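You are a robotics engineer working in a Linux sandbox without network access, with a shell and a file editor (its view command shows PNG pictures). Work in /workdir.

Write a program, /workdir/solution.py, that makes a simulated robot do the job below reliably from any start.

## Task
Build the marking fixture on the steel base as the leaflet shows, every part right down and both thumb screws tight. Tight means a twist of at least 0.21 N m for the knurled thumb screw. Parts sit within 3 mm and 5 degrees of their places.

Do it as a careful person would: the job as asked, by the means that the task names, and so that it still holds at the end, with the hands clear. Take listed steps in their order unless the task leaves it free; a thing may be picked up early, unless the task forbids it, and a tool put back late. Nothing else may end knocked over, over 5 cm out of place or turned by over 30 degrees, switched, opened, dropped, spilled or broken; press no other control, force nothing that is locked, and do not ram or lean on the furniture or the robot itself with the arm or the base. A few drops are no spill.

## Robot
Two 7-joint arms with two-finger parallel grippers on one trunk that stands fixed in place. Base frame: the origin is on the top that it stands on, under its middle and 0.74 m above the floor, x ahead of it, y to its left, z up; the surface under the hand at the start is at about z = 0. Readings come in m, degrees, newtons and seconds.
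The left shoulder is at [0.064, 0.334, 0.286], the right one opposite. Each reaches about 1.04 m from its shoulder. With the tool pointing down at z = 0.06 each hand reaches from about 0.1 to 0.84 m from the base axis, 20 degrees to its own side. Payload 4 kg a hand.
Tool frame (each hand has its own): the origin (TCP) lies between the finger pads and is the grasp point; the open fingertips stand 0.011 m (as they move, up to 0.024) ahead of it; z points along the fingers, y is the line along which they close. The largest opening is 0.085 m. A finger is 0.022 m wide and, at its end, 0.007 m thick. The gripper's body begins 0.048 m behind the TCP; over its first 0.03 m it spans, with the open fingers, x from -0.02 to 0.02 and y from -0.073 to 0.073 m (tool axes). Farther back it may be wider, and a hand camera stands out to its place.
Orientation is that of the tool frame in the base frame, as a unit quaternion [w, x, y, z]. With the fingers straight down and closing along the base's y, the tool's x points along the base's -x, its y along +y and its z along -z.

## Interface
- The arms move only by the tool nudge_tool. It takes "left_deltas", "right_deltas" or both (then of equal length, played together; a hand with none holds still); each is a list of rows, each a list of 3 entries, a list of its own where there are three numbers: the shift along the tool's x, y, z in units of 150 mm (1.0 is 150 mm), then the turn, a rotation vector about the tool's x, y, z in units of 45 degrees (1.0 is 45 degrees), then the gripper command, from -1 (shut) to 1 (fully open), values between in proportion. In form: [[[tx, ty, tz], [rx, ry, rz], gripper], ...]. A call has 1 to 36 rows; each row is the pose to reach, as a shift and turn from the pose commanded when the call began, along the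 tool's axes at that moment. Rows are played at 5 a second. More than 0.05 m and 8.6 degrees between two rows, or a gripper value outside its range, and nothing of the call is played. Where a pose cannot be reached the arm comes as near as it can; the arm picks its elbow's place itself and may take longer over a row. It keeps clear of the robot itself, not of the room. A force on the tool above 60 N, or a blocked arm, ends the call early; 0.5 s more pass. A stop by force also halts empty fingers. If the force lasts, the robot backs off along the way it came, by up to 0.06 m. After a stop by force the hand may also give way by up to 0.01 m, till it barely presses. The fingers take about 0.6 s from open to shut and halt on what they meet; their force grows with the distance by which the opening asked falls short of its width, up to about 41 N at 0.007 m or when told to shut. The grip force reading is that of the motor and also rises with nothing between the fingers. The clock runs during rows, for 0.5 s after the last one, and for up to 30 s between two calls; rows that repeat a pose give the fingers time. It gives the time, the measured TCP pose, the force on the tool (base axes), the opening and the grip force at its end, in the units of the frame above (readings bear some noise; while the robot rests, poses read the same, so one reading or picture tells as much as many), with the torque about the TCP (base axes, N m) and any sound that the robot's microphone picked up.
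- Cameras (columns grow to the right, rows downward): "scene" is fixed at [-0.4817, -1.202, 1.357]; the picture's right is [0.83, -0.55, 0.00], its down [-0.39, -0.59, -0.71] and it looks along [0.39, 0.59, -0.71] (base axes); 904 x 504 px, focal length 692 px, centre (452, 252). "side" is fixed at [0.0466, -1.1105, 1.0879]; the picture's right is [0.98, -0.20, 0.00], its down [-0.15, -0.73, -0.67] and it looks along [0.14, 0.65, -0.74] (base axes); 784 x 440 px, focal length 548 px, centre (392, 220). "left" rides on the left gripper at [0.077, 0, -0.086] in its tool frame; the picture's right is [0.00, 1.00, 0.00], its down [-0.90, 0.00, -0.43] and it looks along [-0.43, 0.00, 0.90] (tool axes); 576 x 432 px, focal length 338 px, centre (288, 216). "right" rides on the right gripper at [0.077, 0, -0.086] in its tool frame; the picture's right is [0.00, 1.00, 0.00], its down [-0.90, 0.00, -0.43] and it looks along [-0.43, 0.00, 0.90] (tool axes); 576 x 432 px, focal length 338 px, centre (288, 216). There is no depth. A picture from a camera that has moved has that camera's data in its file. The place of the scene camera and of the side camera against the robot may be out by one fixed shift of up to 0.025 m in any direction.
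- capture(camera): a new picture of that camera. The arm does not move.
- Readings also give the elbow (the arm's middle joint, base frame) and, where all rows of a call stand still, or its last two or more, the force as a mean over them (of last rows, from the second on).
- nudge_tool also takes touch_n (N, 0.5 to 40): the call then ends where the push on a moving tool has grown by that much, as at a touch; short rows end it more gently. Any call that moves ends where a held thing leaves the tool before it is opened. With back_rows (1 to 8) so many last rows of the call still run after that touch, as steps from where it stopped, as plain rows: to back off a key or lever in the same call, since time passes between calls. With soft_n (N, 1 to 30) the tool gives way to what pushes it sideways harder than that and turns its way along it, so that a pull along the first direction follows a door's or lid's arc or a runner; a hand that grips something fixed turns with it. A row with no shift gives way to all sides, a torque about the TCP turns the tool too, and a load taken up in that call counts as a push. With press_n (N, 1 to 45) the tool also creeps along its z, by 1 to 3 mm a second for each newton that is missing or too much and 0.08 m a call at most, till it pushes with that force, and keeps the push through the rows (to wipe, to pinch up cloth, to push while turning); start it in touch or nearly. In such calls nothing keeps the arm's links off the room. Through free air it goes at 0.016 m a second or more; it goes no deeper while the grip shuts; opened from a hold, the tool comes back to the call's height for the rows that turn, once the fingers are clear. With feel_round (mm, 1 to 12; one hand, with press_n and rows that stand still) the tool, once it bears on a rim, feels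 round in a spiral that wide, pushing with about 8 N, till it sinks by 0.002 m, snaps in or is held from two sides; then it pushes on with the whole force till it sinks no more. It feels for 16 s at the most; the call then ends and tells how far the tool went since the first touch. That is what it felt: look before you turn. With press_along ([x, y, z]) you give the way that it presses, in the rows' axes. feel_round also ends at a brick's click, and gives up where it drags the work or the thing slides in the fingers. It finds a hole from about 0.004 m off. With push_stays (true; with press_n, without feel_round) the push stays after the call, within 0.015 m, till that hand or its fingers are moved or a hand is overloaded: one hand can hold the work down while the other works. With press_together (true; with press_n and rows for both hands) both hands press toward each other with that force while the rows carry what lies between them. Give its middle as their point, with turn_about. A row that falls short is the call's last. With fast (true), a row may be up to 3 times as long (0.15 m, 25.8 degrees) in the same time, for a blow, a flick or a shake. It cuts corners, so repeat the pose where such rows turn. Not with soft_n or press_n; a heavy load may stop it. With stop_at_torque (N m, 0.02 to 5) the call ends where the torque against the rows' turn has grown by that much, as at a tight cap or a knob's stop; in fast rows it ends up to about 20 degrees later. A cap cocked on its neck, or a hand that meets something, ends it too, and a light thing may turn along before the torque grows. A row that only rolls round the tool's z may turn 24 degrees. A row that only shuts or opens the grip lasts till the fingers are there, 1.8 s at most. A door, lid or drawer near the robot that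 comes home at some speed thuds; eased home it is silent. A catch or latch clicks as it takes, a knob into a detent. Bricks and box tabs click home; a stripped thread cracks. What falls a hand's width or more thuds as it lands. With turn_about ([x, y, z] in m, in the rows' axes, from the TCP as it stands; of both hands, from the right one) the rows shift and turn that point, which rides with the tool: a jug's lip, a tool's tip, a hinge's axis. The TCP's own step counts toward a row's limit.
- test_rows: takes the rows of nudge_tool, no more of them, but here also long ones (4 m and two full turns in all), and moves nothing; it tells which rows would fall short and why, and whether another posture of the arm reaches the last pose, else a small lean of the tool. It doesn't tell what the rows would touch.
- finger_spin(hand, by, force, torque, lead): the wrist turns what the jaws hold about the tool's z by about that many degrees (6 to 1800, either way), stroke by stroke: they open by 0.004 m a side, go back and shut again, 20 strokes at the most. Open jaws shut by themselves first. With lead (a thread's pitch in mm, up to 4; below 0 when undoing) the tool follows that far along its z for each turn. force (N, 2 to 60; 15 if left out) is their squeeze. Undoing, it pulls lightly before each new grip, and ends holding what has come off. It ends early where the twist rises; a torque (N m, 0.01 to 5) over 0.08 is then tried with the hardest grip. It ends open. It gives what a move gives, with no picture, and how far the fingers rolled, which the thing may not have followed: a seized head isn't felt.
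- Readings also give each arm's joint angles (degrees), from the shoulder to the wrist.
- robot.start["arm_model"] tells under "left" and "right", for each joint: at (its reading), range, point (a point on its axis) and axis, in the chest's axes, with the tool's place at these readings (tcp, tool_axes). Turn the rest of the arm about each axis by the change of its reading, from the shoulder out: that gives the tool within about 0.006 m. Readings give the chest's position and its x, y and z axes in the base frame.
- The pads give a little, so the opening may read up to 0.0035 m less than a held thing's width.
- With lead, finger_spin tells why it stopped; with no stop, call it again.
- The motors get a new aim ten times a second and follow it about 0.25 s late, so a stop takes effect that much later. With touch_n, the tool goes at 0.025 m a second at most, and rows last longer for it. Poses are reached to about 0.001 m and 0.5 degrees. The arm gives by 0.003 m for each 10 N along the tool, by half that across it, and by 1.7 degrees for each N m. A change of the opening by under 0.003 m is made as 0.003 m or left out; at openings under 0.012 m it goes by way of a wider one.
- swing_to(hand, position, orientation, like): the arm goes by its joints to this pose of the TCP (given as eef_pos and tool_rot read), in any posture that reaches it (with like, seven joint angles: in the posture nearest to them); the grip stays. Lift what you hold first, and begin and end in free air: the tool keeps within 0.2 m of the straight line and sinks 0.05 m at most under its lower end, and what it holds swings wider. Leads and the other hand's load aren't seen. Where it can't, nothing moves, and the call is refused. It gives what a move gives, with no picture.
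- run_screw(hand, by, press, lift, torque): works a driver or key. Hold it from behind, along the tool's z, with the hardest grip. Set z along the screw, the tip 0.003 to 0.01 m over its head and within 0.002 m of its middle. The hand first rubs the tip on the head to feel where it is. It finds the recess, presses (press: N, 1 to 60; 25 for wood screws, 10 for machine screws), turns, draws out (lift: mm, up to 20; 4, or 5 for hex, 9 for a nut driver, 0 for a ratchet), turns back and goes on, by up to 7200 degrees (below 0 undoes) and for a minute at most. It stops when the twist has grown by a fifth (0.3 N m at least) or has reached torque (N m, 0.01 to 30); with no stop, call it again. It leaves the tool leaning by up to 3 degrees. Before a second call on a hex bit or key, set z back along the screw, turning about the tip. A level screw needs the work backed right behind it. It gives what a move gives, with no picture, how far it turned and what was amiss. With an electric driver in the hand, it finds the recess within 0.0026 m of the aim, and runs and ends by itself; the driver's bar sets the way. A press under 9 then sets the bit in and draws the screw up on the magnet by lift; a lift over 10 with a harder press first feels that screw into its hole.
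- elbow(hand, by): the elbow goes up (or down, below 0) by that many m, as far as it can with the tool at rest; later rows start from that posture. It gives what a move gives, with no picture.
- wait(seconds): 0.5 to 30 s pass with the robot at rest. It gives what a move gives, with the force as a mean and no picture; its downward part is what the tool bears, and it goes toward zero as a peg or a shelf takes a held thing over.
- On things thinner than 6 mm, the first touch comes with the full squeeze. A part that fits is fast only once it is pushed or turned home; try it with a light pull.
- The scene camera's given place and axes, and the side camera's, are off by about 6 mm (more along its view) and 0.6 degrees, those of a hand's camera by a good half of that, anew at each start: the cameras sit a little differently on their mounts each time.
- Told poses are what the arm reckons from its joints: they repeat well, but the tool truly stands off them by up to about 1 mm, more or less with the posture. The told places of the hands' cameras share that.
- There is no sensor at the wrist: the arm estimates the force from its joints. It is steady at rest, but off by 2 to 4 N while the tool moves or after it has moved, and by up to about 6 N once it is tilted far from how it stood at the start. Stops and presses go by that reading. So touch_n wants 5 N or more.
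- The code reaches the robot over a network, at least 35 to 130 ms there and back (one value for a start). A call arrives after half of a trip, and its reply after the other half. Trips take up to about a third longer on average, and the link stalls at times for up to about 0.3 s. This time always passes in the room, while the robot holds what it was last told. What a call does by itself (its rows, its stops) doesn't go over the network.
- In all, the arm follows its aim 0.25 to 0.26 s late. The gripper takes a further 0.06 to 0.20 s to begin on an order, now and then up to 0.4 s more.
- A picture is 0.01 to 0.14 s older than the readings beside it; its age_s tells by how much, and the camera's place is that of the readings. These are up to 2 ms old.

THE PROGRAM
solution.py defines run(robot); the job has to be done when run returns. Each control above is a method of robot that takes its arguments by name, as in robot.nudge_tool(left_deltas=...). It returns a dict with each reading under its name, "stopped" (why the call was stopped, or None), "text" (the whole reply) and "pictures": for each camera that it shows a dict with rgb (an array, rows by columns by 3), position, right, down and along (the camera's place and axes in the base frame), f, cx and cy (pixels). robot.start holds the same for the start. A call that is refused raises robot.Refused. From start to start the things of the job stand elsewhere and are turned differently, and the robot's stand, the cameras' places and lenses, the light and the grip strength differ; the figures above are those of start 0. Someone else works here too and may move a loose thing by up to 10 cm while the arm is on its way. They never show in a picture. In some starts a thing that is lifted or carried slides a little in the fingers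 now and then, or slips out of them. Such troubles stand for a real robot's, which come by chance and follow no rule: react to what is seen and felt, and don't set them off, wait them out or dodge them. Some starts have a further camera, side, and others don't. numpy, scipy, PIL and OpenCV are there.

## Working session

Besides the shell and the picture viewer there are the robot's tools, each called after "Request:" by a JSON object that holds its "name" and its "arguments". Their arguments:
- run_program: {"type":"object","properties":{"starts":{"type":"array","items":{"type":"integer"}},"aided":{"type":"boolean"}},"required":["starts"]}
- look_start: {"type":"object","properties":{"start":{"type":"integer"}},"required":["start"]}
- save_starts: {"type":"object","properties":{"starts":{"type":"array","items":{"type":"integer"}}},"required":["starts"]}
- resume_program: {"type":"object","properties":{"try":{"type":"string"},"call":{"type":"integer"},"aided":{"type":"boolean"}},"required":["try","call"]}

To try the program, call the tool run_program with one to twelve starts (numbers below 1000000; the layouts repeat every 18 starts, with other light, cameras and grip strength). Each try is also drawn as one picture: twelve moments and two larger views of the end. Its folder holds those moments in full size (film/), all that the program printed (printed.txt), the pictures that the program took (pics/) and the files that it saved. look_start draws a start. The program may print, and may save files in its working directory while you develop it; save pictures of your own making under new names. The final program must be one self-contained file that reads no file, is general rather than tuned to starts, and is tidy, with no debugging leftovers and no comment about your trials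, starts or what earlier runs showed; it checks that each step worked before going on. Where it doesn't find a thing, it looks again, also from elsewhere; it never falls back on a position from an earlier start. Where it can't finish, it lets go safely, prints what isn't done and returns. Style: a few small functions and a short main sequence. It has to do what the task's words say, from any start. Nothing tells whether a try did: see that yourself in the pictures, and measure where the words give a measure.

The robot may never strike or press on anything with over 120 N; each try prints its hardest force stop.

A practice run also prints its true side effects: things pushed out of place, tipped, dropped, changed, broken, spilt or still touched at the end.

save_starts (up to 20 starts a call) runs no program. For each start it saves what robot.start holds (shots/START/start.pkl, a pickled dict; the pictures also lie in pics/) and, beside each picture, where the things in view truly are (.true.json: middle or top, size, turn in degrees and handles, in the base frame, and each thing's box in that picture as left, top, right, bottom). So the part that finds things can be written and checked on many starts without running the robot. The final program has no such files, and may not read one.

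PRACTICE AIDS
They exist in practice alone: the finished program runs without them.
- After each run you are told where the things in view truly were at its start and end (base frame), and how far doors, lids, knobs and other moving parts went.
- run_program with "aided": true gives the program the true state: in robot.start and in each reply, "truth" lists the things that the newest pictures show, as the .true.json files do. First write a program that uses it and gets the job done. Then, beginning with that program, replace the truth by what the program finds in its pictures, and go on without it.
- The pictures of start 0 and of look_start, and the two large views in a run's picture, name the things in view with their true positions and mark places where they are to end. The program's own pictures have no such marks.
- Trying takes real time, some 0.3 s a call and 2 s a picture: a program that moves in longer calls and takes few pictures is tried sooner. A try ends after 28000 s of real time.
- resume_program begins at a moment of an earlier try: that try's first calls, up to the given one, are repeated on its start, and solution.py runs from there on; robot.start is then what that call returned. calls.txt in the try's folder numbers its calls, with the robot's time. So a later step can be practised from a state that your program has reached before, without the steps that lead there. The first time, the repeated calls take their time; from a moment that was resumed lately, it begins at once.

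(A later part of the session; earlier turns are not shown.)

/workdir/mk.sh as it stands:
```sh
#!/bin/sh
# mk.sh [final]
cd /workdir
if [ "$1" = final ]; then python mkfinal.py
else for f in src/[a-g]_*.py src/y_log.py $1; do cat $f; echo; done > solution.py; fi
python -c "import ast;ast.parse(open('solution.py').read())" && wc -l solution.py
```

```bash
cd /workdir && cat src/g_skills.py src/y_log.py src/z_drop.py
```

```text
# ---------------------------------------------------------------- the work

def holds(arm, grip):
    return abs(arm.width - grip.width) < min(4 * MM, 0.6 * grip.width)


def check_hold(arm, grip):
    if not holds(arm, grip):
        raise Trouble(f"the {grip.kind.name} is not in the hand")


def go_over(bench, arm, posture, load=None):
    bench.park(bench.other(arm))
    if not bench.go(arm, posture[None], load):
        arm.shun(posture)
        raise Trouble(f"the {arm.side} arm finds no clear way")


def edge_in(arm, goal):
    """Takes the tool the last stretch to the goal, slowly, and stops at a touch."""
    arm.line(goal, 5 * MM, touch_n=10)
    if length(arm.tool[:3, 3] - goal[:3, 3]) > 3 * MM:
        arm.shun(arm.angles)
        raise Trouble("something is in the hand's way")


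def straddle(arm, goal):
    """Sets the wide open fingers about a thing that is just as wide: one against its edge first, then the other."""
    edge = shift(y=OPEN / 2, z=fingertip(OPEN) - 4 * MM)
    tilted = goal @ edge @ turn(x=8) @ inverse(edge)
    edge_in(arm, tilted @ shift(y=4 * MM))
    arm.line(tilted @ shift(y=-MM), 2 * MM)
    arm.line(goal @ shift(y=-4 * MM), MM, touch_n=12)


def close_on(arm, grip, frame):
    """Brings the open hand about the part in this pose, and shuts it."""
    (straddle if grip.width == OPEN else edge_in)(arm, grip.tool(frame))
    arm.grip(0)
    check_hold(arm, grip)


def rise(arm, balls):
    arm.line(lofted(arm.tool, balls), 0.02)


def withdraw(arm, grip):
    """Opens the hand, and takes it back and up from where it worked."""
    is_free = arm.width < 0.4 * grip.width and arm.tool[2, 3] > LOFT + 0.02
    arm.grip(grip.width + SPARE)
    if not is_free:
        arm.line(arm.tool @ shift(z=-BACK), 0.02)
    rise(arm, hand_balls(arm.width))


def reach_for(bench, part, arm, grip, way):
    """Brings the open hand before the part, and takes a last look at it."""
    arm.grip(grip.width + SPARE)
    go_over(bench, arm, way.empty)
    arm.line(grip.tool(way.frame) @ shift(z=-BACK))
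    seen = Thing(part.kind, way.frame)
    support = fit(seen, [bench.view(arm)], bench.scene(part), (3, 3, 0.5, 0.5, 0.5, 2))
    print("  hover", round(support, 2), ((seen.frame - way.frame)[:3, 3] / MM).round(1))  # DEV
    if support < 0.3:
        rise(arm, hand_balls(arm.width))
        raise Trouble(f"the {part.kind.name} is not where it was")
    part.frame = seen.frame


def press_down(arm, force, shifts=np.zeros((2, 3)), **options):
    """Presses the tool straight down, while it makes these shifts."""
    goals = [pose(each) @ arm.tool for each in shifts]
    return arm.play(goals, press_n=force, press_along=(arm.tool[:3, :3].T @ -UP).tolist(), **options)


def set_in(arm, grip, goal, depth):
    """Lowers the held part to the goal, feeling for the hole of this depth where it lands on the rim."""
    rim = depth
    for width, share in ((4, 0.45), (6, 0.45), (8, 0.75)):
        arm.line(shift(z=rim + 0.015) @ grip.tool(goal), 0.02)
        check_hold(arm, grip)
        arm.line(shift(z=rim + 0.006) @ grip.tool(goal), 0.01)
        for options in ({"feel_round": width}, {}):
            r = press_down(arm, 10, **options)
            check_hold(arm, grip)
            print("  press", options, (((arm.tool @ grip.held) - goal)[:3, 3] / MM).round(1), arm.force, (r["stopped"] or "")[-90:-44])  # DEV
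            height = (arm.tool @ grip.held)[2, 3] - goal[2, 3]
            if height < rim - depth + share * min(depth, 0.027):
                return
        rim = max(rim, height)  # The part may have slid down in the fingers.
    raise Trouble(f"the {grip.kind.name} does not go in")


def set_down(arm, grip, goal):
    """Lowers the held part till it bears on what is under it."""
    arm.line(shift(z=0.03) @ grip.tool(goal), 0.02)
    arm.line(shift(z=-3 * MM) @ grip.tool(goal), 2 * MM, touch_n=8)


def carry(bench, arm, grip, way):
    """Lifts the held part and takes it over its place."""
    rise(arm, grip.balls())
    check_hold(arm, grip)
    go_over(bench, arm, way.loaded, grip)
    check_hold(arm, grip)


def deliver(bench, part, move, put):
    """Takes the held part where the move says and puts it there; failing that back, or else straight down."""
    arm, grip = move.arm, move.grip
    for way, goal, put in ((move.place, bench.as_reckoned(arm, move.place.frame), put), (move.pick, part.frame, set_down)):
        try:
            if way and holds(arm, grip):
                carry(bench, arm, grip, way)
                put(arm, grip, goal)
                part.frame = goal
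                return
        except Trouble as trouble:
            print(f"{part.kind.name}: {trouble}")
    if holds(arm, grip):
        arm.line(shift(z=-part.kind.solid.at(arm.tool @ grip.held).lowest()) @ arm.tool, touch_n=8)
    print("  LOST at", (arm.tool @ grip.held)[:3, 3].round(3), "from", part.frame[:3, 3].round(3), arm.width)  # DEV
    part.frame, part.rating = pose(arm.tool[:3, 3] * (1, 1, 0)), 0


def transfer(bench, part, move, put):
    """Picks the part up, delivers it and takes the hand away."""
    reach_for(bench, part, move.arm, move.grip, move.pick)
    try:
        close_on(move.arm, move.grip, part.frame)
        bench.things.remove(part)
        deliver(bench, part, move, put)
        bench.things.append(part)
    finally:
        withdraw(move.arm, move.grip)


def pass_across(bench, shield, give, take, put):
    """Takes the shield to its seat by way of both hands."""
    def hand_over(giver, grip, _):
        take.arm.grip(take.grip.width + SPARE)
        if not bench.go(take.arm, take.pick.empty[None]):
            raise Trouble("the hands cannot meet")
        try:
            close_on(take.arm, take.grip, giver.tool @ grip.held)
        except Trouble:
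            withdraw(take.arm, take.grip)
            raise

    transfer(bench, shield, give, hand_over)
    if holds(take.arm, take.grip):
        bench.things.remove(shield)
        deliver(bench, shield, Move(arm=take.arm, grip=take.grip, place=take.place), put)
        bench.things.append(shield)
        withdraw(take.arm, take.grip)


def is_seated(bench, arm, part, seat):
    """Whether views from several sides show a part like this one right down in the seat, and the right way round."""
    def support(thing):
        return fit(thing, views, bench.scene(part), (1.5, 1.5, 4, 1, 1, 1), reach=4 * MM)

    views = []
    for lean in (35, 28, 20):
        seen = Thing(part.kind, bench.as_reckoned(arm, seat))
        views += bench.look(arm, seen.middle(), 0.24 + 0.8 * part.kind.size, lean, 2)
        if len(views) > 1:
            turned = support(Thing(POST, seen.frame @ turn(z=180))) if part.kind is POST else 0
            print("  seated", len(views), round(support(s := Thing(part.kind, seen.frame)), 2), round(turned, 2), ((s.frame - seat)[:3, 3] / MM).round(1))  # DEV
            if support(seen) > max(0.45, turned - 0.02) and seen.frame[2, 3] - seat[2, 3] < 2.5 * MM:
                return True
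    print("  NOT SEATED")  # DEV
    return False


def drag(bench, part):
    """Draws a part that leaves the fingers no room into the open, pressing on it from above."""
    move, out = dragging_move(bench, part)
    arm, start = move.arm, move.grip.tool(move.pick.frame)
    print("  DRAG", arm.side, start[:3, 3].round(3), out.round(3))  # DEV
    arm.grip(0)
    go_over(bench, arm, move.pick.empty)
    try:
        arm.line(start @ shift(z=-BACK))
        edge_in(arm, shift(z=4 * MM) @ start)
        press_down(arm, 6)
        press_down(arm, 6, np.linspace(out / 14, out, 14))
        part.frame = pose(out) @ part.frame
    finally:
        withdraw(arm, move.grip)


def advance(bench, part, seat, depth):
    """Takes the part to its seat or a step toward that, and gives the arm that carried it, if any did."""
    move, is_direct = choose_move(bench, part, seat)
    put = functools.partial(set_in, depth=depth) if is_direct else set_down
    if move.arm is None and part.kind is SHIELD and (moves := passing_moves(bench, part, seat)):
        print("  PASS", moves[0].arm.side, round(moves[0].cost, 2), (moves[0].grip.held[:3, 3] / MM).round())  # DEV
        pass_across(bench, part, *moves, put)
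        return moves[1].arm
    if move.arm is None:
        drag(bench, part)
    elif can_carry(bench, move):
        transfer(bench, part, move, put)
        return move.arm
    return None


def mount(bench, step):
    """Finds a part for the step and seats it."""
    seat, failures = step.seat(bench.things[0].frame), 0
    for _ in range(20):
        try:
            part = bench.locate(step.kind, failures // 2)
            arm = advance(bench, part, seat, step.depth * MM)
            if arm and length((part.frame - seat)[:2, 3]) < 0.05 and is_seated(bench, arm, part, seat):
                part.frame, part.rating, part.mounted = seat, 1, True
                return part
        except Lost:
            raise
        except Trouble as trouble:
            print(f"{step.kind.name}: {trouble}")
            failures += 1
    raise Trouble(f"the {step.kind.name} could not be seated")


def spin(bench, screw, move, torque):
    """Spins the screw down, and tells whether the twist rose to this torque."""
    reach_for(bench, screw, move.arm, move.grip, move.pick)
    try:
        edge_in(move.arm, move.grip.tool(screw.frame))
        for _ in range(3):
            reply = move.arm.read(bench.robot.finger_spin(hand=move.arm.side, by=1000, force=15, torque=torque, lead=1.0))
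            print("  spun", move.arm.side, (move.arm.tool[:3, 3] / MM).round(1), [l for l in reply["text"].split("\n") if "rolled" in l or "stop" in l or "strokes" in l])  # DEV
            if reply["stopped"]:
                return "rose to the torque" in reply["stopped"]
        return False
    finally:
        withdraw(move.arm, move.grip)


def tighten(bench, screw):
    """Turns the thumb screw till it is right down and tight."""
    down = shift(z=-6 * MM) @ screw.frame
    for torque in (0.3, 0.3, 0.25, 0.25):
        try:
            move = spinning_move(bench, screw)
            is_tight = spin(bench, screw, move, torque)
            if is_seated(bench, move.arm, screw, down):
                screw.frame = down
                if is_tight:
                    return
        except Trouble as trouble:
            print(f"{SCREW.name}: {trouble}")
    raise Trouble("a thumb screw could not be tightened")


def run(robot):
    bench = Bench(robot)
    try:
        bench.survey()
        for step in STEPS:
            part = mount(bench, step)
            if step.kind is SCREW:
                tighten(bench, part)
        print("The fixture is built.")
    except Trouble as trouble:
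        print(f"Not finished: {trouble}")
    for arm in bench.arms:
        bench.go(arm, PARKED[None])


# ---- dev logging
import pickle, time, inspect, builtins, traceback
np.set_printoptions(precision=3, suppress=True, linewidth=200)
_TR = open('trace.txt', 'w')
def print(*a): builtins.print(*a, file=_TR, flush=True)
_FAILS, _NOTES = [], []
_LOG, _T0, _STATE = [], time.process_time(), {'t': 0}
_NAME = {PLATE: 'blue nest', SHIELD: 'orange', DOWEL: 'dowel', SCREW: 'knurled', SPIGOT: 'round sp', PIN: 'brass', POST: 'grooved', SCREW_BLOCK: 'screw block', SPIGOT_BLOCK: 'spigot block', LEAFLET: 'fixture'}
def _centre(t):
    s = t.kind.solid; lo = (s.frames[:, 2, 3] - s.halves[:, 2]).min(); hi = (s.frames[:, 2, 3] + s.halves[:, 2]).max()
    return (t.frame @ [0, 0, (lo + hi) / 2, 1])[:3]
def _things(b): return [(t.kind.name, t.frame, t.rating, t.mounted) for t in b.things]
_read = Arm.read
def read(self, reply):
    _STATE['t'] = reply.get('time_s', 0); _STATE['ff'] = reply.get(self.side + '_finger_force')
    if reply.get('stopped') and 'sank' not in reply['stopped']: print('   STOP', inspect.stack()[3].function, reply['stopped'][:130])
    snd = [l for l in reply.get('text', '').split('\n') if 'sound' in l or 'heard' in l or 'thud' in l]
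    if snd: print('   SOUND', snd)
    return _read(self, reply)
Arm.read = read
def view(self, arm):
    arm.read(self.robot.wait(seconds=0.5)); r = self.robot.capture(camera=arm.side); pic = r["pictures"][arm.side]
    balls = np.vstack([each.balls() for each in self.arms])
    if r.get('truth'): _STATE['truth'] = r['truth']
    if len(_LOG) >= 120 and len(_LOG) < 330: cv2.imwrite(f'view{len(_LOG)}.png', pic['rgb'][..., ::-1])
    _LOG.append(dict(tag=[f.function for f in inspect.stack()[1:5]], side=arm.side, tool=arm.tool, angles=arm.angles, width=arm.width, t=_STATE['t'], other=self.other(arm).angles,
        pic={k: v for k, v in pic.items() if k != 'rgb'}, balls=balls.astype('f4'), truth=r.get('truth'), things=_things(self), mount=arm.mount_error, base=self.bases.get(arm), rests={k.name: (v.frames, v.halves) for k, v in self.rests.items()}, extra=dict(_STATE.get('extra', {}))))
    if len(_LOG) == 1: _LOG[0]['start'] = {k: v for k, v in self.robot.start.items() if k not in ('pictures', 'text', 'truth')}
    if _STATE['t'] > _LIMIT: raise Lost('dev time limit')
    return View(pic, arm, balls)
Bench.view = view
def _dump(): pickle.dump(_LOG, open('log.pkl', 'wb'))
def _err(t):
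    tr = [x for x in _STATE.get('truth', []) if 'centre' in x and x['name'].startswith(_NAME[t.kind])]
    if not tr: return ''
    x = min(tr, key=lambda x: length(_centre(t) - x['centre']))
    return f"err {((_centre(t) - x['centre']) / MM).round(1)} true t{x.get('tilt')} y{x.get('yaw')}"
def _desc(t): return f"{t.kind.name.split()[-1]} {(_centre(t) / MM).round().astype(int)} t{tilt(t.frame):.0f} h{np.degrees(np.arctan2(t.frame[1, 0], t.frame[0, 0])):.0f} r{t.rating:.2f}"
def _stamp(): return f"[t{_STATE['t']:.0f} v{len(_LOG)} cpu{time.process_time() - _T0:.0f}]"
_update = Bench.update
def update(self, views, expected=None):
    before = {t: t.rating for t in self.things}; _update(self, views, expected)
    new = [_desc(t) for t in self.things if t not in before]; doubt = [_desc(t) for t in before if t.rating < SURE and t.rating != before[t]]
    print(' update', _stamp(), len(views), 'new', new, *(['doubt', doubt] if doubt else []))
Bench.update = update
_examine = Bench.examine
def examine(self, thing):
    if thing.rating < SURE: print(' lead', _desc(thing))
    return _examine(self, thing)
Bench.examine = examine
_cal = Bench.calibrate
def calibrate(self, arm, base):
    r = _cal(self, arm, base); print(' cal', _stamp(), arm.side, r, (base.frame[:3, 3] / MM).round(1), (arm.mount_error * 1000).round(1)); return r
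Bench.calibrate = calibrate
_choose = choose_move
def choose_move(bench, part, seat):
    print(' part', _desc(part), _err(part)); m, d = _choose(bench, part, seat); g = m.grip
    if not g: _NOTES.append('drag'); return m, d
    _STATE['extra'] = dict(kind=part.kind.name, held=g.held, width=g.width, pick=m.pick.frame, place=m.place.frame)
    if not d: _NOTES.append('aside ' + part.kind.name.split()[-1])
    print(' move', _stamp(), 'direct' if d else 'ASIDE', f"C{m.cost:.2f} {m.arm.side} g{g.cost:.2f} c{m.pick.cost:.2f}/{m.place.cost:.2f} lean{180 - tilt(g.tool(m.pick.frame)):.0f}/{180 - tilt(g.tool(m.place.frame)):.0f}"); return m, d
_go_over, _RNG = go_over, np.random.default_rng()
def go_over(bench, arm, posture, load=None):
    drop = load and _RNG.random() < _DROP.get(load.kind.name.split()[-1], 0) and _NOTES.count('DROP') < _DROPS
    early = drop and _RNG.random() < 0.6
    if early: _let_fall(arm)
    _go_over(bench, arm, posture, load)
    if drop and not early: _let_fall(arm)
def _let_fall(arm):
    print('  DEV DROP at', arm.tool[:3, 3].round(3)); _NOTES.append('DROP'); arm.grip(arm.width + 0.012); arm.grip(0)
_mount = mount
def mount(bench, step):
    print('STEP', step.kind.name, step.place, _stamp())
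    try: p = _mount(bench, step); print(' done', _err(p)); return p
    except Trouble as e:
        print('FAILED', e); _FAILS.append(step.kind.name); raise
    finally: _dump()
_run = run
def run(robot):
    try: _run(robot)
    except Exception: print(traceback.format_exc()); _FAILS.append('CRASH')
    finally: _dump(); print('END', _stamp()); builtins.print('END', _stamp(), _FAILS, _NOTES)
_LIMIT, _DROP, _DROPS = 4500, {}, 0
_DROP, _DROPS = dict(dowel=.2, screw=.2, spigot=.15, pin=.15, post=.25, shield=.0, plate=.1), 2
```

```bash
cd /workdir && cat src/d_vision.py
```

```text
# ---------------------------------------------------------------- seeing

FLOORS = (0.016, 0.018, 0.028)


def disc(width):
    return cv2.getStructuringElement(cv2.MORPH_ELLIPSE, (2 * int(width / 2) + 1,) * 2)


class View:
    """A picture from a hand's camera: its colours, and which of its pixels the robot itself leaves free."""

    def __init__(self, picture, arm, robot_balls):
        self.arm, self.focal = arm, picture["f"]
        self.middle = np.array([picture["cx"], picture["cy"]]) - 0.5
        self.told = pose(picture["position"], rotvec(np.array([picture[k] for k in ("right", "down", "along")]).T))
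        self.rgb = cv2.GaussianBlur(picture["rgb"].astype(np.float32), (0, 0), 0.7)
        red, green, blue = np.moveaxis(np.log(self.rgb + 4), -1, 0)
        tint = np.dstack([red - green, blue - green, green])
        bench = tint[(tint[..., 0] < -0.12) & (tint[..., 1] < -0.05) & (green > 4)]
        if len(bench) > 5000:
            arm.bench_tint = np.median(bench[bench[:, 0] < np.percentile(bench[:, 0], 20) + 0.07], axis=0)
        self.masks = {colour: cv2.inRange(tint - arm.bench_tint, *colour) for colour in (STEEL, GREY, BRASS, WOOD, ORANGE, BLUE)}
        free = np.full(green.shape, 255, np.uint8)
        free[-12:] = 0
        for pixel, depth, radius in zip(*self.project(robot_balls[:, :3]), robot_balls[:, 3]):
            if depth > 0.03:
                cv2.circle(free, pixel.astype(int).tolist(), int(self.focal * (1.1 * radius + 2 * MM) / depth), 0, -1)
        self.free = self.telling = cv2.morphologyEx(free, cv2.MORPH_OPEN, np.ones((25, 25)))

    @property
    def camera(self):
        return self.told @ pose(self.arm.mount_error[:3], np.degrees(self.arm.mount_error[3:]))

    @property
    def eye(self):
        return self.told[:3, 3] + self.told[:3, :3] @ self.arm.mount_error[:3]

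    def project(self, points):
        """The pixels and the depths of these points."""
        camera = self.camera
        local = (points - camera[:3, 3]) @ camera[:3, :3]
        return self.middle + self.focal * local[..., :2] / np.maximum(local[..., 2:], 1e-3), local[..., 2]

    def sample(self, points, *images):
        """Each image's values where these points lie in it; 0 beyond its borders."""
        pixels = self.project(points.reshape(-1, 3))[0].astype(np.float32)
        rows = np.resize(pixels, (len(pixels) // 256 + 1, 256, 2))
        values = [cv2.remap(image, rows, None, cv2.INTER_LINEAR).reshape(-1, *image.shape[2:]) for image in images]
        return [each[:len(pixels)].reshape(points.shape[:-1] + each.shape[1:]) for each in values]

    def sees(self, points, scene):
        seen = self.sample(points, self.free)[0] == 255
        seen[seen] = ~scene.hides(self.eye, points[seen])
        return seen

    def votes(self, colour, points):
        """For each point: whether its pixel has this colour, and whether it tells anything."""
        has, tells = self.sample(points, self.masks[colour], self.telling)
        return np.stack([np.minimum(has, tells), tells], -1) / np.float32(255)

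    def covered(self, solid, grow):
        """The pixels that show this solid, grown by so much."""
        rows, columns = self.free.shape
        pixels = np.dstack(np.meshgrid(np.arange(1.5, columns, 4), np.arange(1.5, rows, 4)))
        rays = np.dstack([(pixels - self.middle) / self.focal, np.ones(pixels.shape[:2])])
        hidden = np.array([solid.hides(self.eye, points, grow) for points in np.split(apply(self.camera, 3 * rays.reshape(-1, 3)), 4)])
        return cv2.resize(hidden.reshape(pixels.shape[:2]).astype(np.uint8) * 255, (columns, rows), interpolation=cv2.INTER_NEAREST)

    def ignore(self, solid):
        self.telling = self.telling & ~self.covered(solid, 3 * MM)

    def discount(self, ground, known, fixture):
        """Leaves out all but the ground, and what is known on it; on the fixture, grey counts only within a new outline."""
        known, pixel = self.covered(known, 4 * MM), length(self.eye - fixture.middle()) / self.focal
        self.telling = self.free & self.covered(ground, 0) & ~known
        shades = np.log(self.rgb[..., 1] + 20)
        sharp = cv2.inRange(cv2.morphologyEx(shades, cv2.MORPH_GRADIENT, disc(3)), 0.09, 9) & self.free & ~known
        middles, ways = fixture.lines(self.eye)
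        pixels, depths = self.project(middles[:, None, None] + np.linspace((-1, -0.9), (0.9, 1), 20)[..., None] * ways[:, None, None])
        cv2.polylines(sharp, pixels[depths.min(-1) > 0.05].astype(np.int32), False, 0, int(4 * MM / pixel) + 4)
        outlined = cv2.morphologyEx(cv2.morphologyEx(sharp, cv2.MORPH_OPEN, np.ones((2, 2))), cv2.MORPH_CLOSE, disc(0.04 / pixel))
        counts = outlined | ~self.covered(fixture, 4 * MM)
        self.masks.update({colour: self.masks[colour] & counts for colour in (STEEL, GREY)})


def coloured_share(colour, points, middles, views, scene):
    """For rows of points, each about one of the middles: how much the views agree that they have this colour."""
    sums = np.zeros(points.shape[:-1] + (2,), np.float32)
    for view in views:
        seen = view.sees(middles, scene)
        sums[seen] += view.votes(colour, points[seen])
    return (sums[..., 0] / (sums[..., 1] + 0.2)) ** 1.5


def probes(kind, frame):
    """Points where the kind shows its colour in this pose, and as many in a band around them."""
    solid, chance = kind.coloured.at(frame), np.random.default_rng(0)
    sizes = solid.halves.prod(1) ** (1 if kind.mirrors else 0.5)
    which = chance.choice(len(sizes), 1500, p=sizes / sizes.sum())
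    inner = apply(solid.frames[which], (solid.halves[which] * chance.uniform(-1, 1, (1500, 3)))[:, None])[:, 0]
    inner = inner[solid.distance(inner) < 0]
    if kind.mirrors:
        inner = inner[~solid.hides(10 * UP, inner + 3 * MM * UP, 0)]
    band = 4 * MM + solid.halves.max() / 12
    around = np.resize(inner, (500, 3)) + band * unit(chance.normal(size=(500, 3)) * (1, 1, 0))
    outer = around[~solid.hides(10 * UP, around - 0.1 * UP, band / 3)]
    return np.array([np.resize(inner, (48, 3)), np.resize(outer, (48, 3))])


def sweep(kind, stances, places, views, scene):
    """For each stance at each place: how well the kind's colour fills its shape and ends there."""
    scores = []
    for stance in stances:
        points = probes(kind, stance)
        shares = coloured_share(kind.colour, points + places[:, None, None], points[0].mean(0) + places, views, scene).mean(-1)
        scores.append(shares[:, 0] - shares[:, 1])
    return np.array(scores)


def match(thing, view, scene, reach):
    """The thing's edge points in view: their places, the way across each, how far off an edge shows, how strongly, and the pixel's size."""
    points, ways = (thing.kind.solid + thing.kind.marks).at(thing.frame).edges(view.eye)
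    across = np.cross(unit(points - view.eye), ways)
    seen = view.sees(points, scene + thing.solid()) & (length(across) > 0.15)
    points, across = points[seen], unit(across[seen])
    pixel = length(thing.frame[:3, 3] - view.eye) / view.focal
    steps = np.arange(-int(4 * max(reach / pixel, 1.5)) - 3, int(4 * max(reach / pixel, 1.5)) + 4) * pixel / 4
    colours, free = view.sample(points[:, None] + steps[:, None] * across[:, None], view.rgb, view.free)
    slopes = length(colours[:, 6:] - colours[:, :-6]) / (15 + 0.1 * colours.mean((1, 2)))[:, None]
    peaks = np.where((slopes[:, 1:-1] >= slopes[:, 2:]) & (slopes[:, 1:-1] >= slopes[:, :-2]), slopes[:, 1:-1], 0)
    best = (np.sqrt(peaks) * (1 - 0.6 * (steps[4:-4] / steps[-4]) ** 2)).argmax(1)
    strength, free = np.minimum(peaks[np.arange(len(best)), best], 1), free.min(1) == 255
    return points[free], across[free], steps[4:-4][best][free], strength[free], pixel


def motion(points, across, frame):
    """How far each point moves across its edge for small shifts along the frame's axes and turns about them."""
    return np.hstack([across @ frame[:3, :3], np.cross(points - frame[:3, 3], across) @ frame[:3, :3]])


def fit(thing, views, scene, slack, axes=np.eye(4), reach=5 * MM, calibrate=None):
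    """Moves the thing till its edges lie on those in the views, and tells which share of them does.

    Slack is how far it may be off along the axes (mm) and about them (degrees).
    With an arm to calibrate, the way that its camera is mounted is fitted too."""
    slack = np.r_[np.multiply(slack[:3], MM), np.radians(slack[3:]), np.repeat([3 * MM, 0.007] if calibrate else [1e-9] * 2, 3)]
    change, start = np.r_[np.zeros(6), calibrate.mount_error if calibrate else np.zeros(6)], thing.frame
    pivot = pose(thing.middle(), rotvec(axes))
    for reach in reach * np.array([1, 0.8, 0.6, 0.4, 0.3, 0.2, 0.2]):
        rows, offs, strengths, pixels = [], [], [], []
        for view in views:
            points, across, off, strength, pixel = match(thing, view, scene, reach)
            rows.append(np.hstack([motion(points, across, pivot), -motion(points, across, view.told)]) / pixel)
            offs.append(off / pixel), strengths.append(strength), pixels.append(np.full(len(off), pixel))
        rows, offs, strengths, pixels = (np.concatenate(each) for each in (rows, offs, strengths, pixels))
        step, spread = np.zeros(12), np.maximum(0.4 * reach / pixels, 0.5)
        for _ in range(6):
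            weights = strengths / (1 + ((rows @ step - offs) / spread) ** 2) / spread ** 2 / 4
            step = np.linalg.solve(rows.T * weights @ rows + np.diag(slack ** -2), rows.T * weights @ offs - change / slack ** 2)
        change += step
        thing.frame = pivot @ pose(change[:3], np.degrees(change[3:6])) @ inverse(pivot) @ start
        if calibrate:
            calibrate.mount_error = change[6:]
    return (strengths * (abs(rows @ step - offs) < np.maximum(1, 0.7 * MM / pixels))).sum() / (len(offs) + 10)


def leanings(kind, tilts, stride, lift=0.0):
    """Poses of a part that rests over the origin, leaning by these angles to all sides."""
    frames = [turn(z=heading) @ turn(y=lean) for lean in tilts for heading in np.linspace(
        0, 360, 1 + int((np.sin(np.radians(lean)) if kind.is_round else 1) * 359 / stride), endpoint=False)]
    return [shift(*-kind.coloured.at(frame).middle()[:2], lift - kind.solid.at(frame).lowest()) @ frame for frame in frames]


def grid(middle, reach, stride, scene=Solid()):
    """Places about the middle, on the bench or on the flat things of the scene."""
    xs, ys = (np.arange(at - span, at + span + stride / 2, stride) for at, span in zip(middle, np.broadcast_to(reach, 2)))
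    flat = np.dstack(np.meshgrid(xs, ys, [0.0])).reshape(-1, 3)
    return flat + UP * np.max([height * (scene.distance(flat + (height - MM) * UP) < 0) for height in FLOORS], 0)[:, None]


def colour_match(thing, views, scene):
    """The share of the thing's outline that has its colour in the views, less that share just beside it."""
    (inner, outer), sums = probes(thing.kind, thing.frame), np.zeros((2, 2))
    for view in views:
        for total, points in zip(sums, (inner, outer[~thing.solid().hides(view.eye, 2 * outer - view.eye, MM)])):
            total += view.votes(thing.kind.colour, points[view.sees(points, scene)]).sum(0)
    return sums[0, 0] / (sums[0, 1] + 10) - sums[1, 0] / (sums[1, 1] + 5)


def upturned(kind, frame):
    """The same pose, with a round part's x axis in the upright plane through its own axis."""
    return frame @ turn(z=np.degrees(np.arctan2(frame[2, 1], frame[2, 0]))) if kind.is_round else frame


def straighten(thing):
    """Takes the thing to stand or lie straight if it nearly does, and tells whether it does."""
    axes = upturned(thing.kind, thing.frame)[:3, :3].T
    top = max([*axes, *-axes], key=lambda axis: axis[2])
    lean = np.cross(top, UP)
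    is_straight = length(lean) < max(2.5 * MM / length(thing.kind.solid.edges()[0] - thing.kind.solid.middle()).max(), 0.04)
    if is_straight:
        thing.frame = turned_about(thing.middle(), np.degrees(lean)) @ thing.frame
    return is_straight


def settle(thing, scene):
    """Lets the thing rest on what is under it, unless it stands in a hole."""
    gap = min(thing.solid().lowest(), scene.distance(thing.solid().edges()[0]).min())
    if gap > -4.5 * MM:
        thing.frame = shift(z=-gap) @ thing.frame
    return gap > -4.5 * MM


def rate(thing, views, scene):
    """Fits the thing, and rates it by its edges, its colour and how likely its pose is."""
    kind, is_straight = thing.kind, True
    if not kind.is_round:
        support = fit(thing, views, scene, (30, 30, 3, 0.1, 0.1, 10), reach=3 * MM + kind.size / 12)
    if kind.holds:
        fit(thing, views, scene, (5, 5, 3, 10, 10, 10))
        is_straight = straighten(thing)
        rests = not kind.levels and settle(thing, scene)
        support = fit(thing, views, scene, (5, 5, 0.05 if rests else 3, *[0.1 if is_straight else 2] * 2, 10), reach=4 * MM)
    core = (thing.solid().edges()[0] + thing.middle()) / 2
    buried = (scene.distance(core[core[:, 2] > thing.middle()[2]]) < -MM).mean()
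    sunk = max(0, -thing.solid().lowest() / MM - 2) / 20
    odd = 0.05 * (not is_straight) + 0.05 * (kind is not SCREW and min(tilt(thing.frame @ each) for each in kind.turns) > 60)
    colour = colour_match(thing, views, scene)
    thing.dbg = (round(float(support), 2), round(float(colour), 2), round(float(buried + sunk), 2))  # DEV
    thing.rating = (support + colour) / 2 - buried - sunk - odd
    return thing.rating


def witnesses(thing, views, scene, share):
    """The nearest few views that show at least this share of the thing."""
    points = probes(thing.kind, thing.frame)[0]
    views = [view for view in views if view.sees(points, scene).mean() > share]
    return sorted(views, key=lambda view: length(view.eye - points.mean(0)))[:5]


def confirm(thing, views, scene):
    """How well the views show the thing where it is thought to be."""
    trial, views = Thing(thing.kind, thing.frame), witnesses(thing, views, scene, 0.3)
    return (fit(trial, views, scene, (2, 2, 1, 1, 1, 1), reach=3 * MM) + colour_match(trial, views, scene)) / 2 if views else 0


def twins(kind, frame):
    middle = kind.coloured.middle()
    return [frame @ turned_about(middle, rotvec(twin)) for twin in kind.twins]


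def guesses(kind, frame, views, scene):
    """The poses that a match of the kind's colour at about this pose may stand for."""
    if not kind.is_round:
        slides = kind.size * np.array([0, 0.2, -0.2] if kind.levels else [0])
        return [twin @ shift(y=slide) for twin in twins(kind, frame) for slide in slides]
    places, chosen = grid(kind.coloured.at(frame).middle(), 9 * MM, 3 * MM, scene), []
    for stances in [leanings(kind, [lean], 20) for lean in range(0, 181, 30)] + [leanings(kind, [0], 30, -0.012)]:
        scores = sweep(kind, stances, places, views, scene)
        best = np.argsort(-scores.max(1))
        for index in [best[0], *[i for i in best if stances[i][:3, 2] @ stances[best[0]][:3, 2] < 0.8][:1]]:
            chosen.append(pose(places[scores[index].argmax()]) @ stances[index])
    return chosen


def identify(kind, frame, views, scene):
    """The thing that a match of its colour at about this pose most likely stands for."""
    def best(frames, count):
        return sorted((Thing(kind, each) for each in frames), key=lambda thing: -rate(thing, views, scene))[:count]

    views = witnesses(Thing(kind, frame), views, scene, 0.3)
    if not views:
        return Thing(kind, frame, 0)
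    things = best(guesses(kind, frame, views, scene), 4)
    if things[0].rating > 0.3 and not kind.levels:
        things = best([thing.frame for thing in things], 1)
        things = best(twins(kind, things[0].frame), 1)
    return things[0]


def likely_places(kind, stances, places, views, scene):
    """Those of the places where the kind's colour shows at the height that it would have in one of the stances."""
    heights = np.unique([probes(kind, stance)[0][:, 2].mean().round(3) for stance in stances[::len(stances) // 5]])
    points = places[:, None] + heights[:, None] * UP
    points = points[np.any([view.votes(kind.colour, points)[..., 0].any(1) for view in views], 0)]
    shares = [coloured_share(kind.colour, some, some[:, -1], views, scene).max(1) for some in np.array_split(points, 10)]
    return points[np.concatenate(shares) > 0.3, 0] - heights[0] * UP


def fallen(kind, views, scene):
    """Flat things of this kind in any pose: with their corners on those of a patch of their colour in a view."""
    (frame,), (half,) = kind.solid.frames, kind.solid.halves
    face = np.insert([(1, 1), (1, -1), (-1, -1), (-1, 1)], half.argmin(), 0, 1) * half + frame[:3, 3]
    things = []
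    for view in views:
        patches = cv2.findContours(view.masks[kind.colour] & view.free, cv2.RETR_EXTERNAL, cv2.CHAIN_APPROX_SIMPLE)[0]
        for patch in [patch for patch in patches if cv2.contourArea(patch) > 1500 and len(cv2.convexHull(patch)) > 4]:
            corners = (cv2.approxPolyN(patch.astype(np.float32), 4).reshape(4, 2) - view.middle) / view.focal
            for first, way in itertools.product((0, 1), (1, -1)):
                _, turning, place = cv2.solvePnP(face, np.roll(corners[::way], first, 0), np.eye(3), None, flags=cv2.SOLVEPNP_SQPNP)
                things.append(Thing(kind, view.camera @ pose(place[:, 0], np.degrees(turning[:, 0]))))
    things = [thing for thing in things if abs(thing.middle()[2] - 0.04) < 0.08 and tilt(thing.frame) < 135]
    things = sorted(things, key=lambda thing: -colour_match(thing, views, scene))[:3]
    for thing in things:
        fit(thing, views, scene, (15, 15, 15, 10, 10, 10), reach=0.015)
    return [identify(kind, thing.frame, views, scene) for thing in things]


def distinct(things):
    """The likely ones of these things, the surest first, without those that lie in a surer one."""
    kept = []
    for thing in sorted(things, key=lambda thing: -thing.rating):
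        if thing.rating > 0.3 and union(other.solid() for other in kept).distance(probes(thing.kind, thing.frame)[0]).min() > 0:
            kept.append(thing)
    return kept


def find(kind, wanted, views, scene, middle, reach):
    """The things of this kind that the views seem to show within reach of the middle, the surest first."""
    stride = 3 * MM + kind.coloured.halves.max() / 30
    if kind.levels:
        stances = [stance for level in kind.levels for stance in leanings(kind, [0], 4, level * MM)[:45]]
    else:
        stances = leanings(kind, (0, 90), 30) + leanings(kind, [0], 30, -0.012)
    places = likely_places(kind, stances, grid(middle, reach, stride, Solid() if kind.levels else scene), views, scene)
    scores, found = sweep(kind, stances, places, views, scene), []
    for _ in range(wanted + (2 if kind.levels else 7)):
        if (scores > 0.2).any() and sum(thing.rating > 0.7 for thing in found) < wanted:
            stance, place = np.unravel_index(scores.argmax(), scores.shape)
            found = distinct(found + [identify(kind, pose(places[place]) @ stances[stance], views, scene)])
            scores[:, length((places - places[place])[:, :2]) < 5 * stride] = 0
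    if kind.levels and kind.holds and all(thing.rating < 0.75 for thing in found):
        found = distinct(found + fallen(kind, views, scene))
    return found
```

```bash
cd /workdir && ./mk.sh && cat mkfinal.py && cat tr.sh
```

```text
1651 solution.py
import glob, re, ast
src = "\n\n\n".join(open(f).read().strip("\n") for f in sorted(glob.glob('/workdir/src/[a-g]_*.py'))) + "\n"
src = "".join(l for l in src.splitlines(True) if '# DEV' not in l)
src = src.replace("r = press_down(", "press_down(")
ast.parse(src)
open('/workdir/solution.py', 'w').write(src)
#!/bin/sh
# tr.sh RUN : the notable lines of a trace
awk '/^  press \{.feel_round.: 4\}/&&/sank/{next} /^  held 0\.[6-9]/{next} /^  hover 0\.[5-9]/{next} /^  seated True/{next} /^ done/{next} /^  spun/{next} /^ cal.*True/{next} /new \[\]$/{next} {print}' runs/$1/trace.txt | sed "s/ cpu[0-9]*//; s/'//g" | cut -c1-${2:-170}
```

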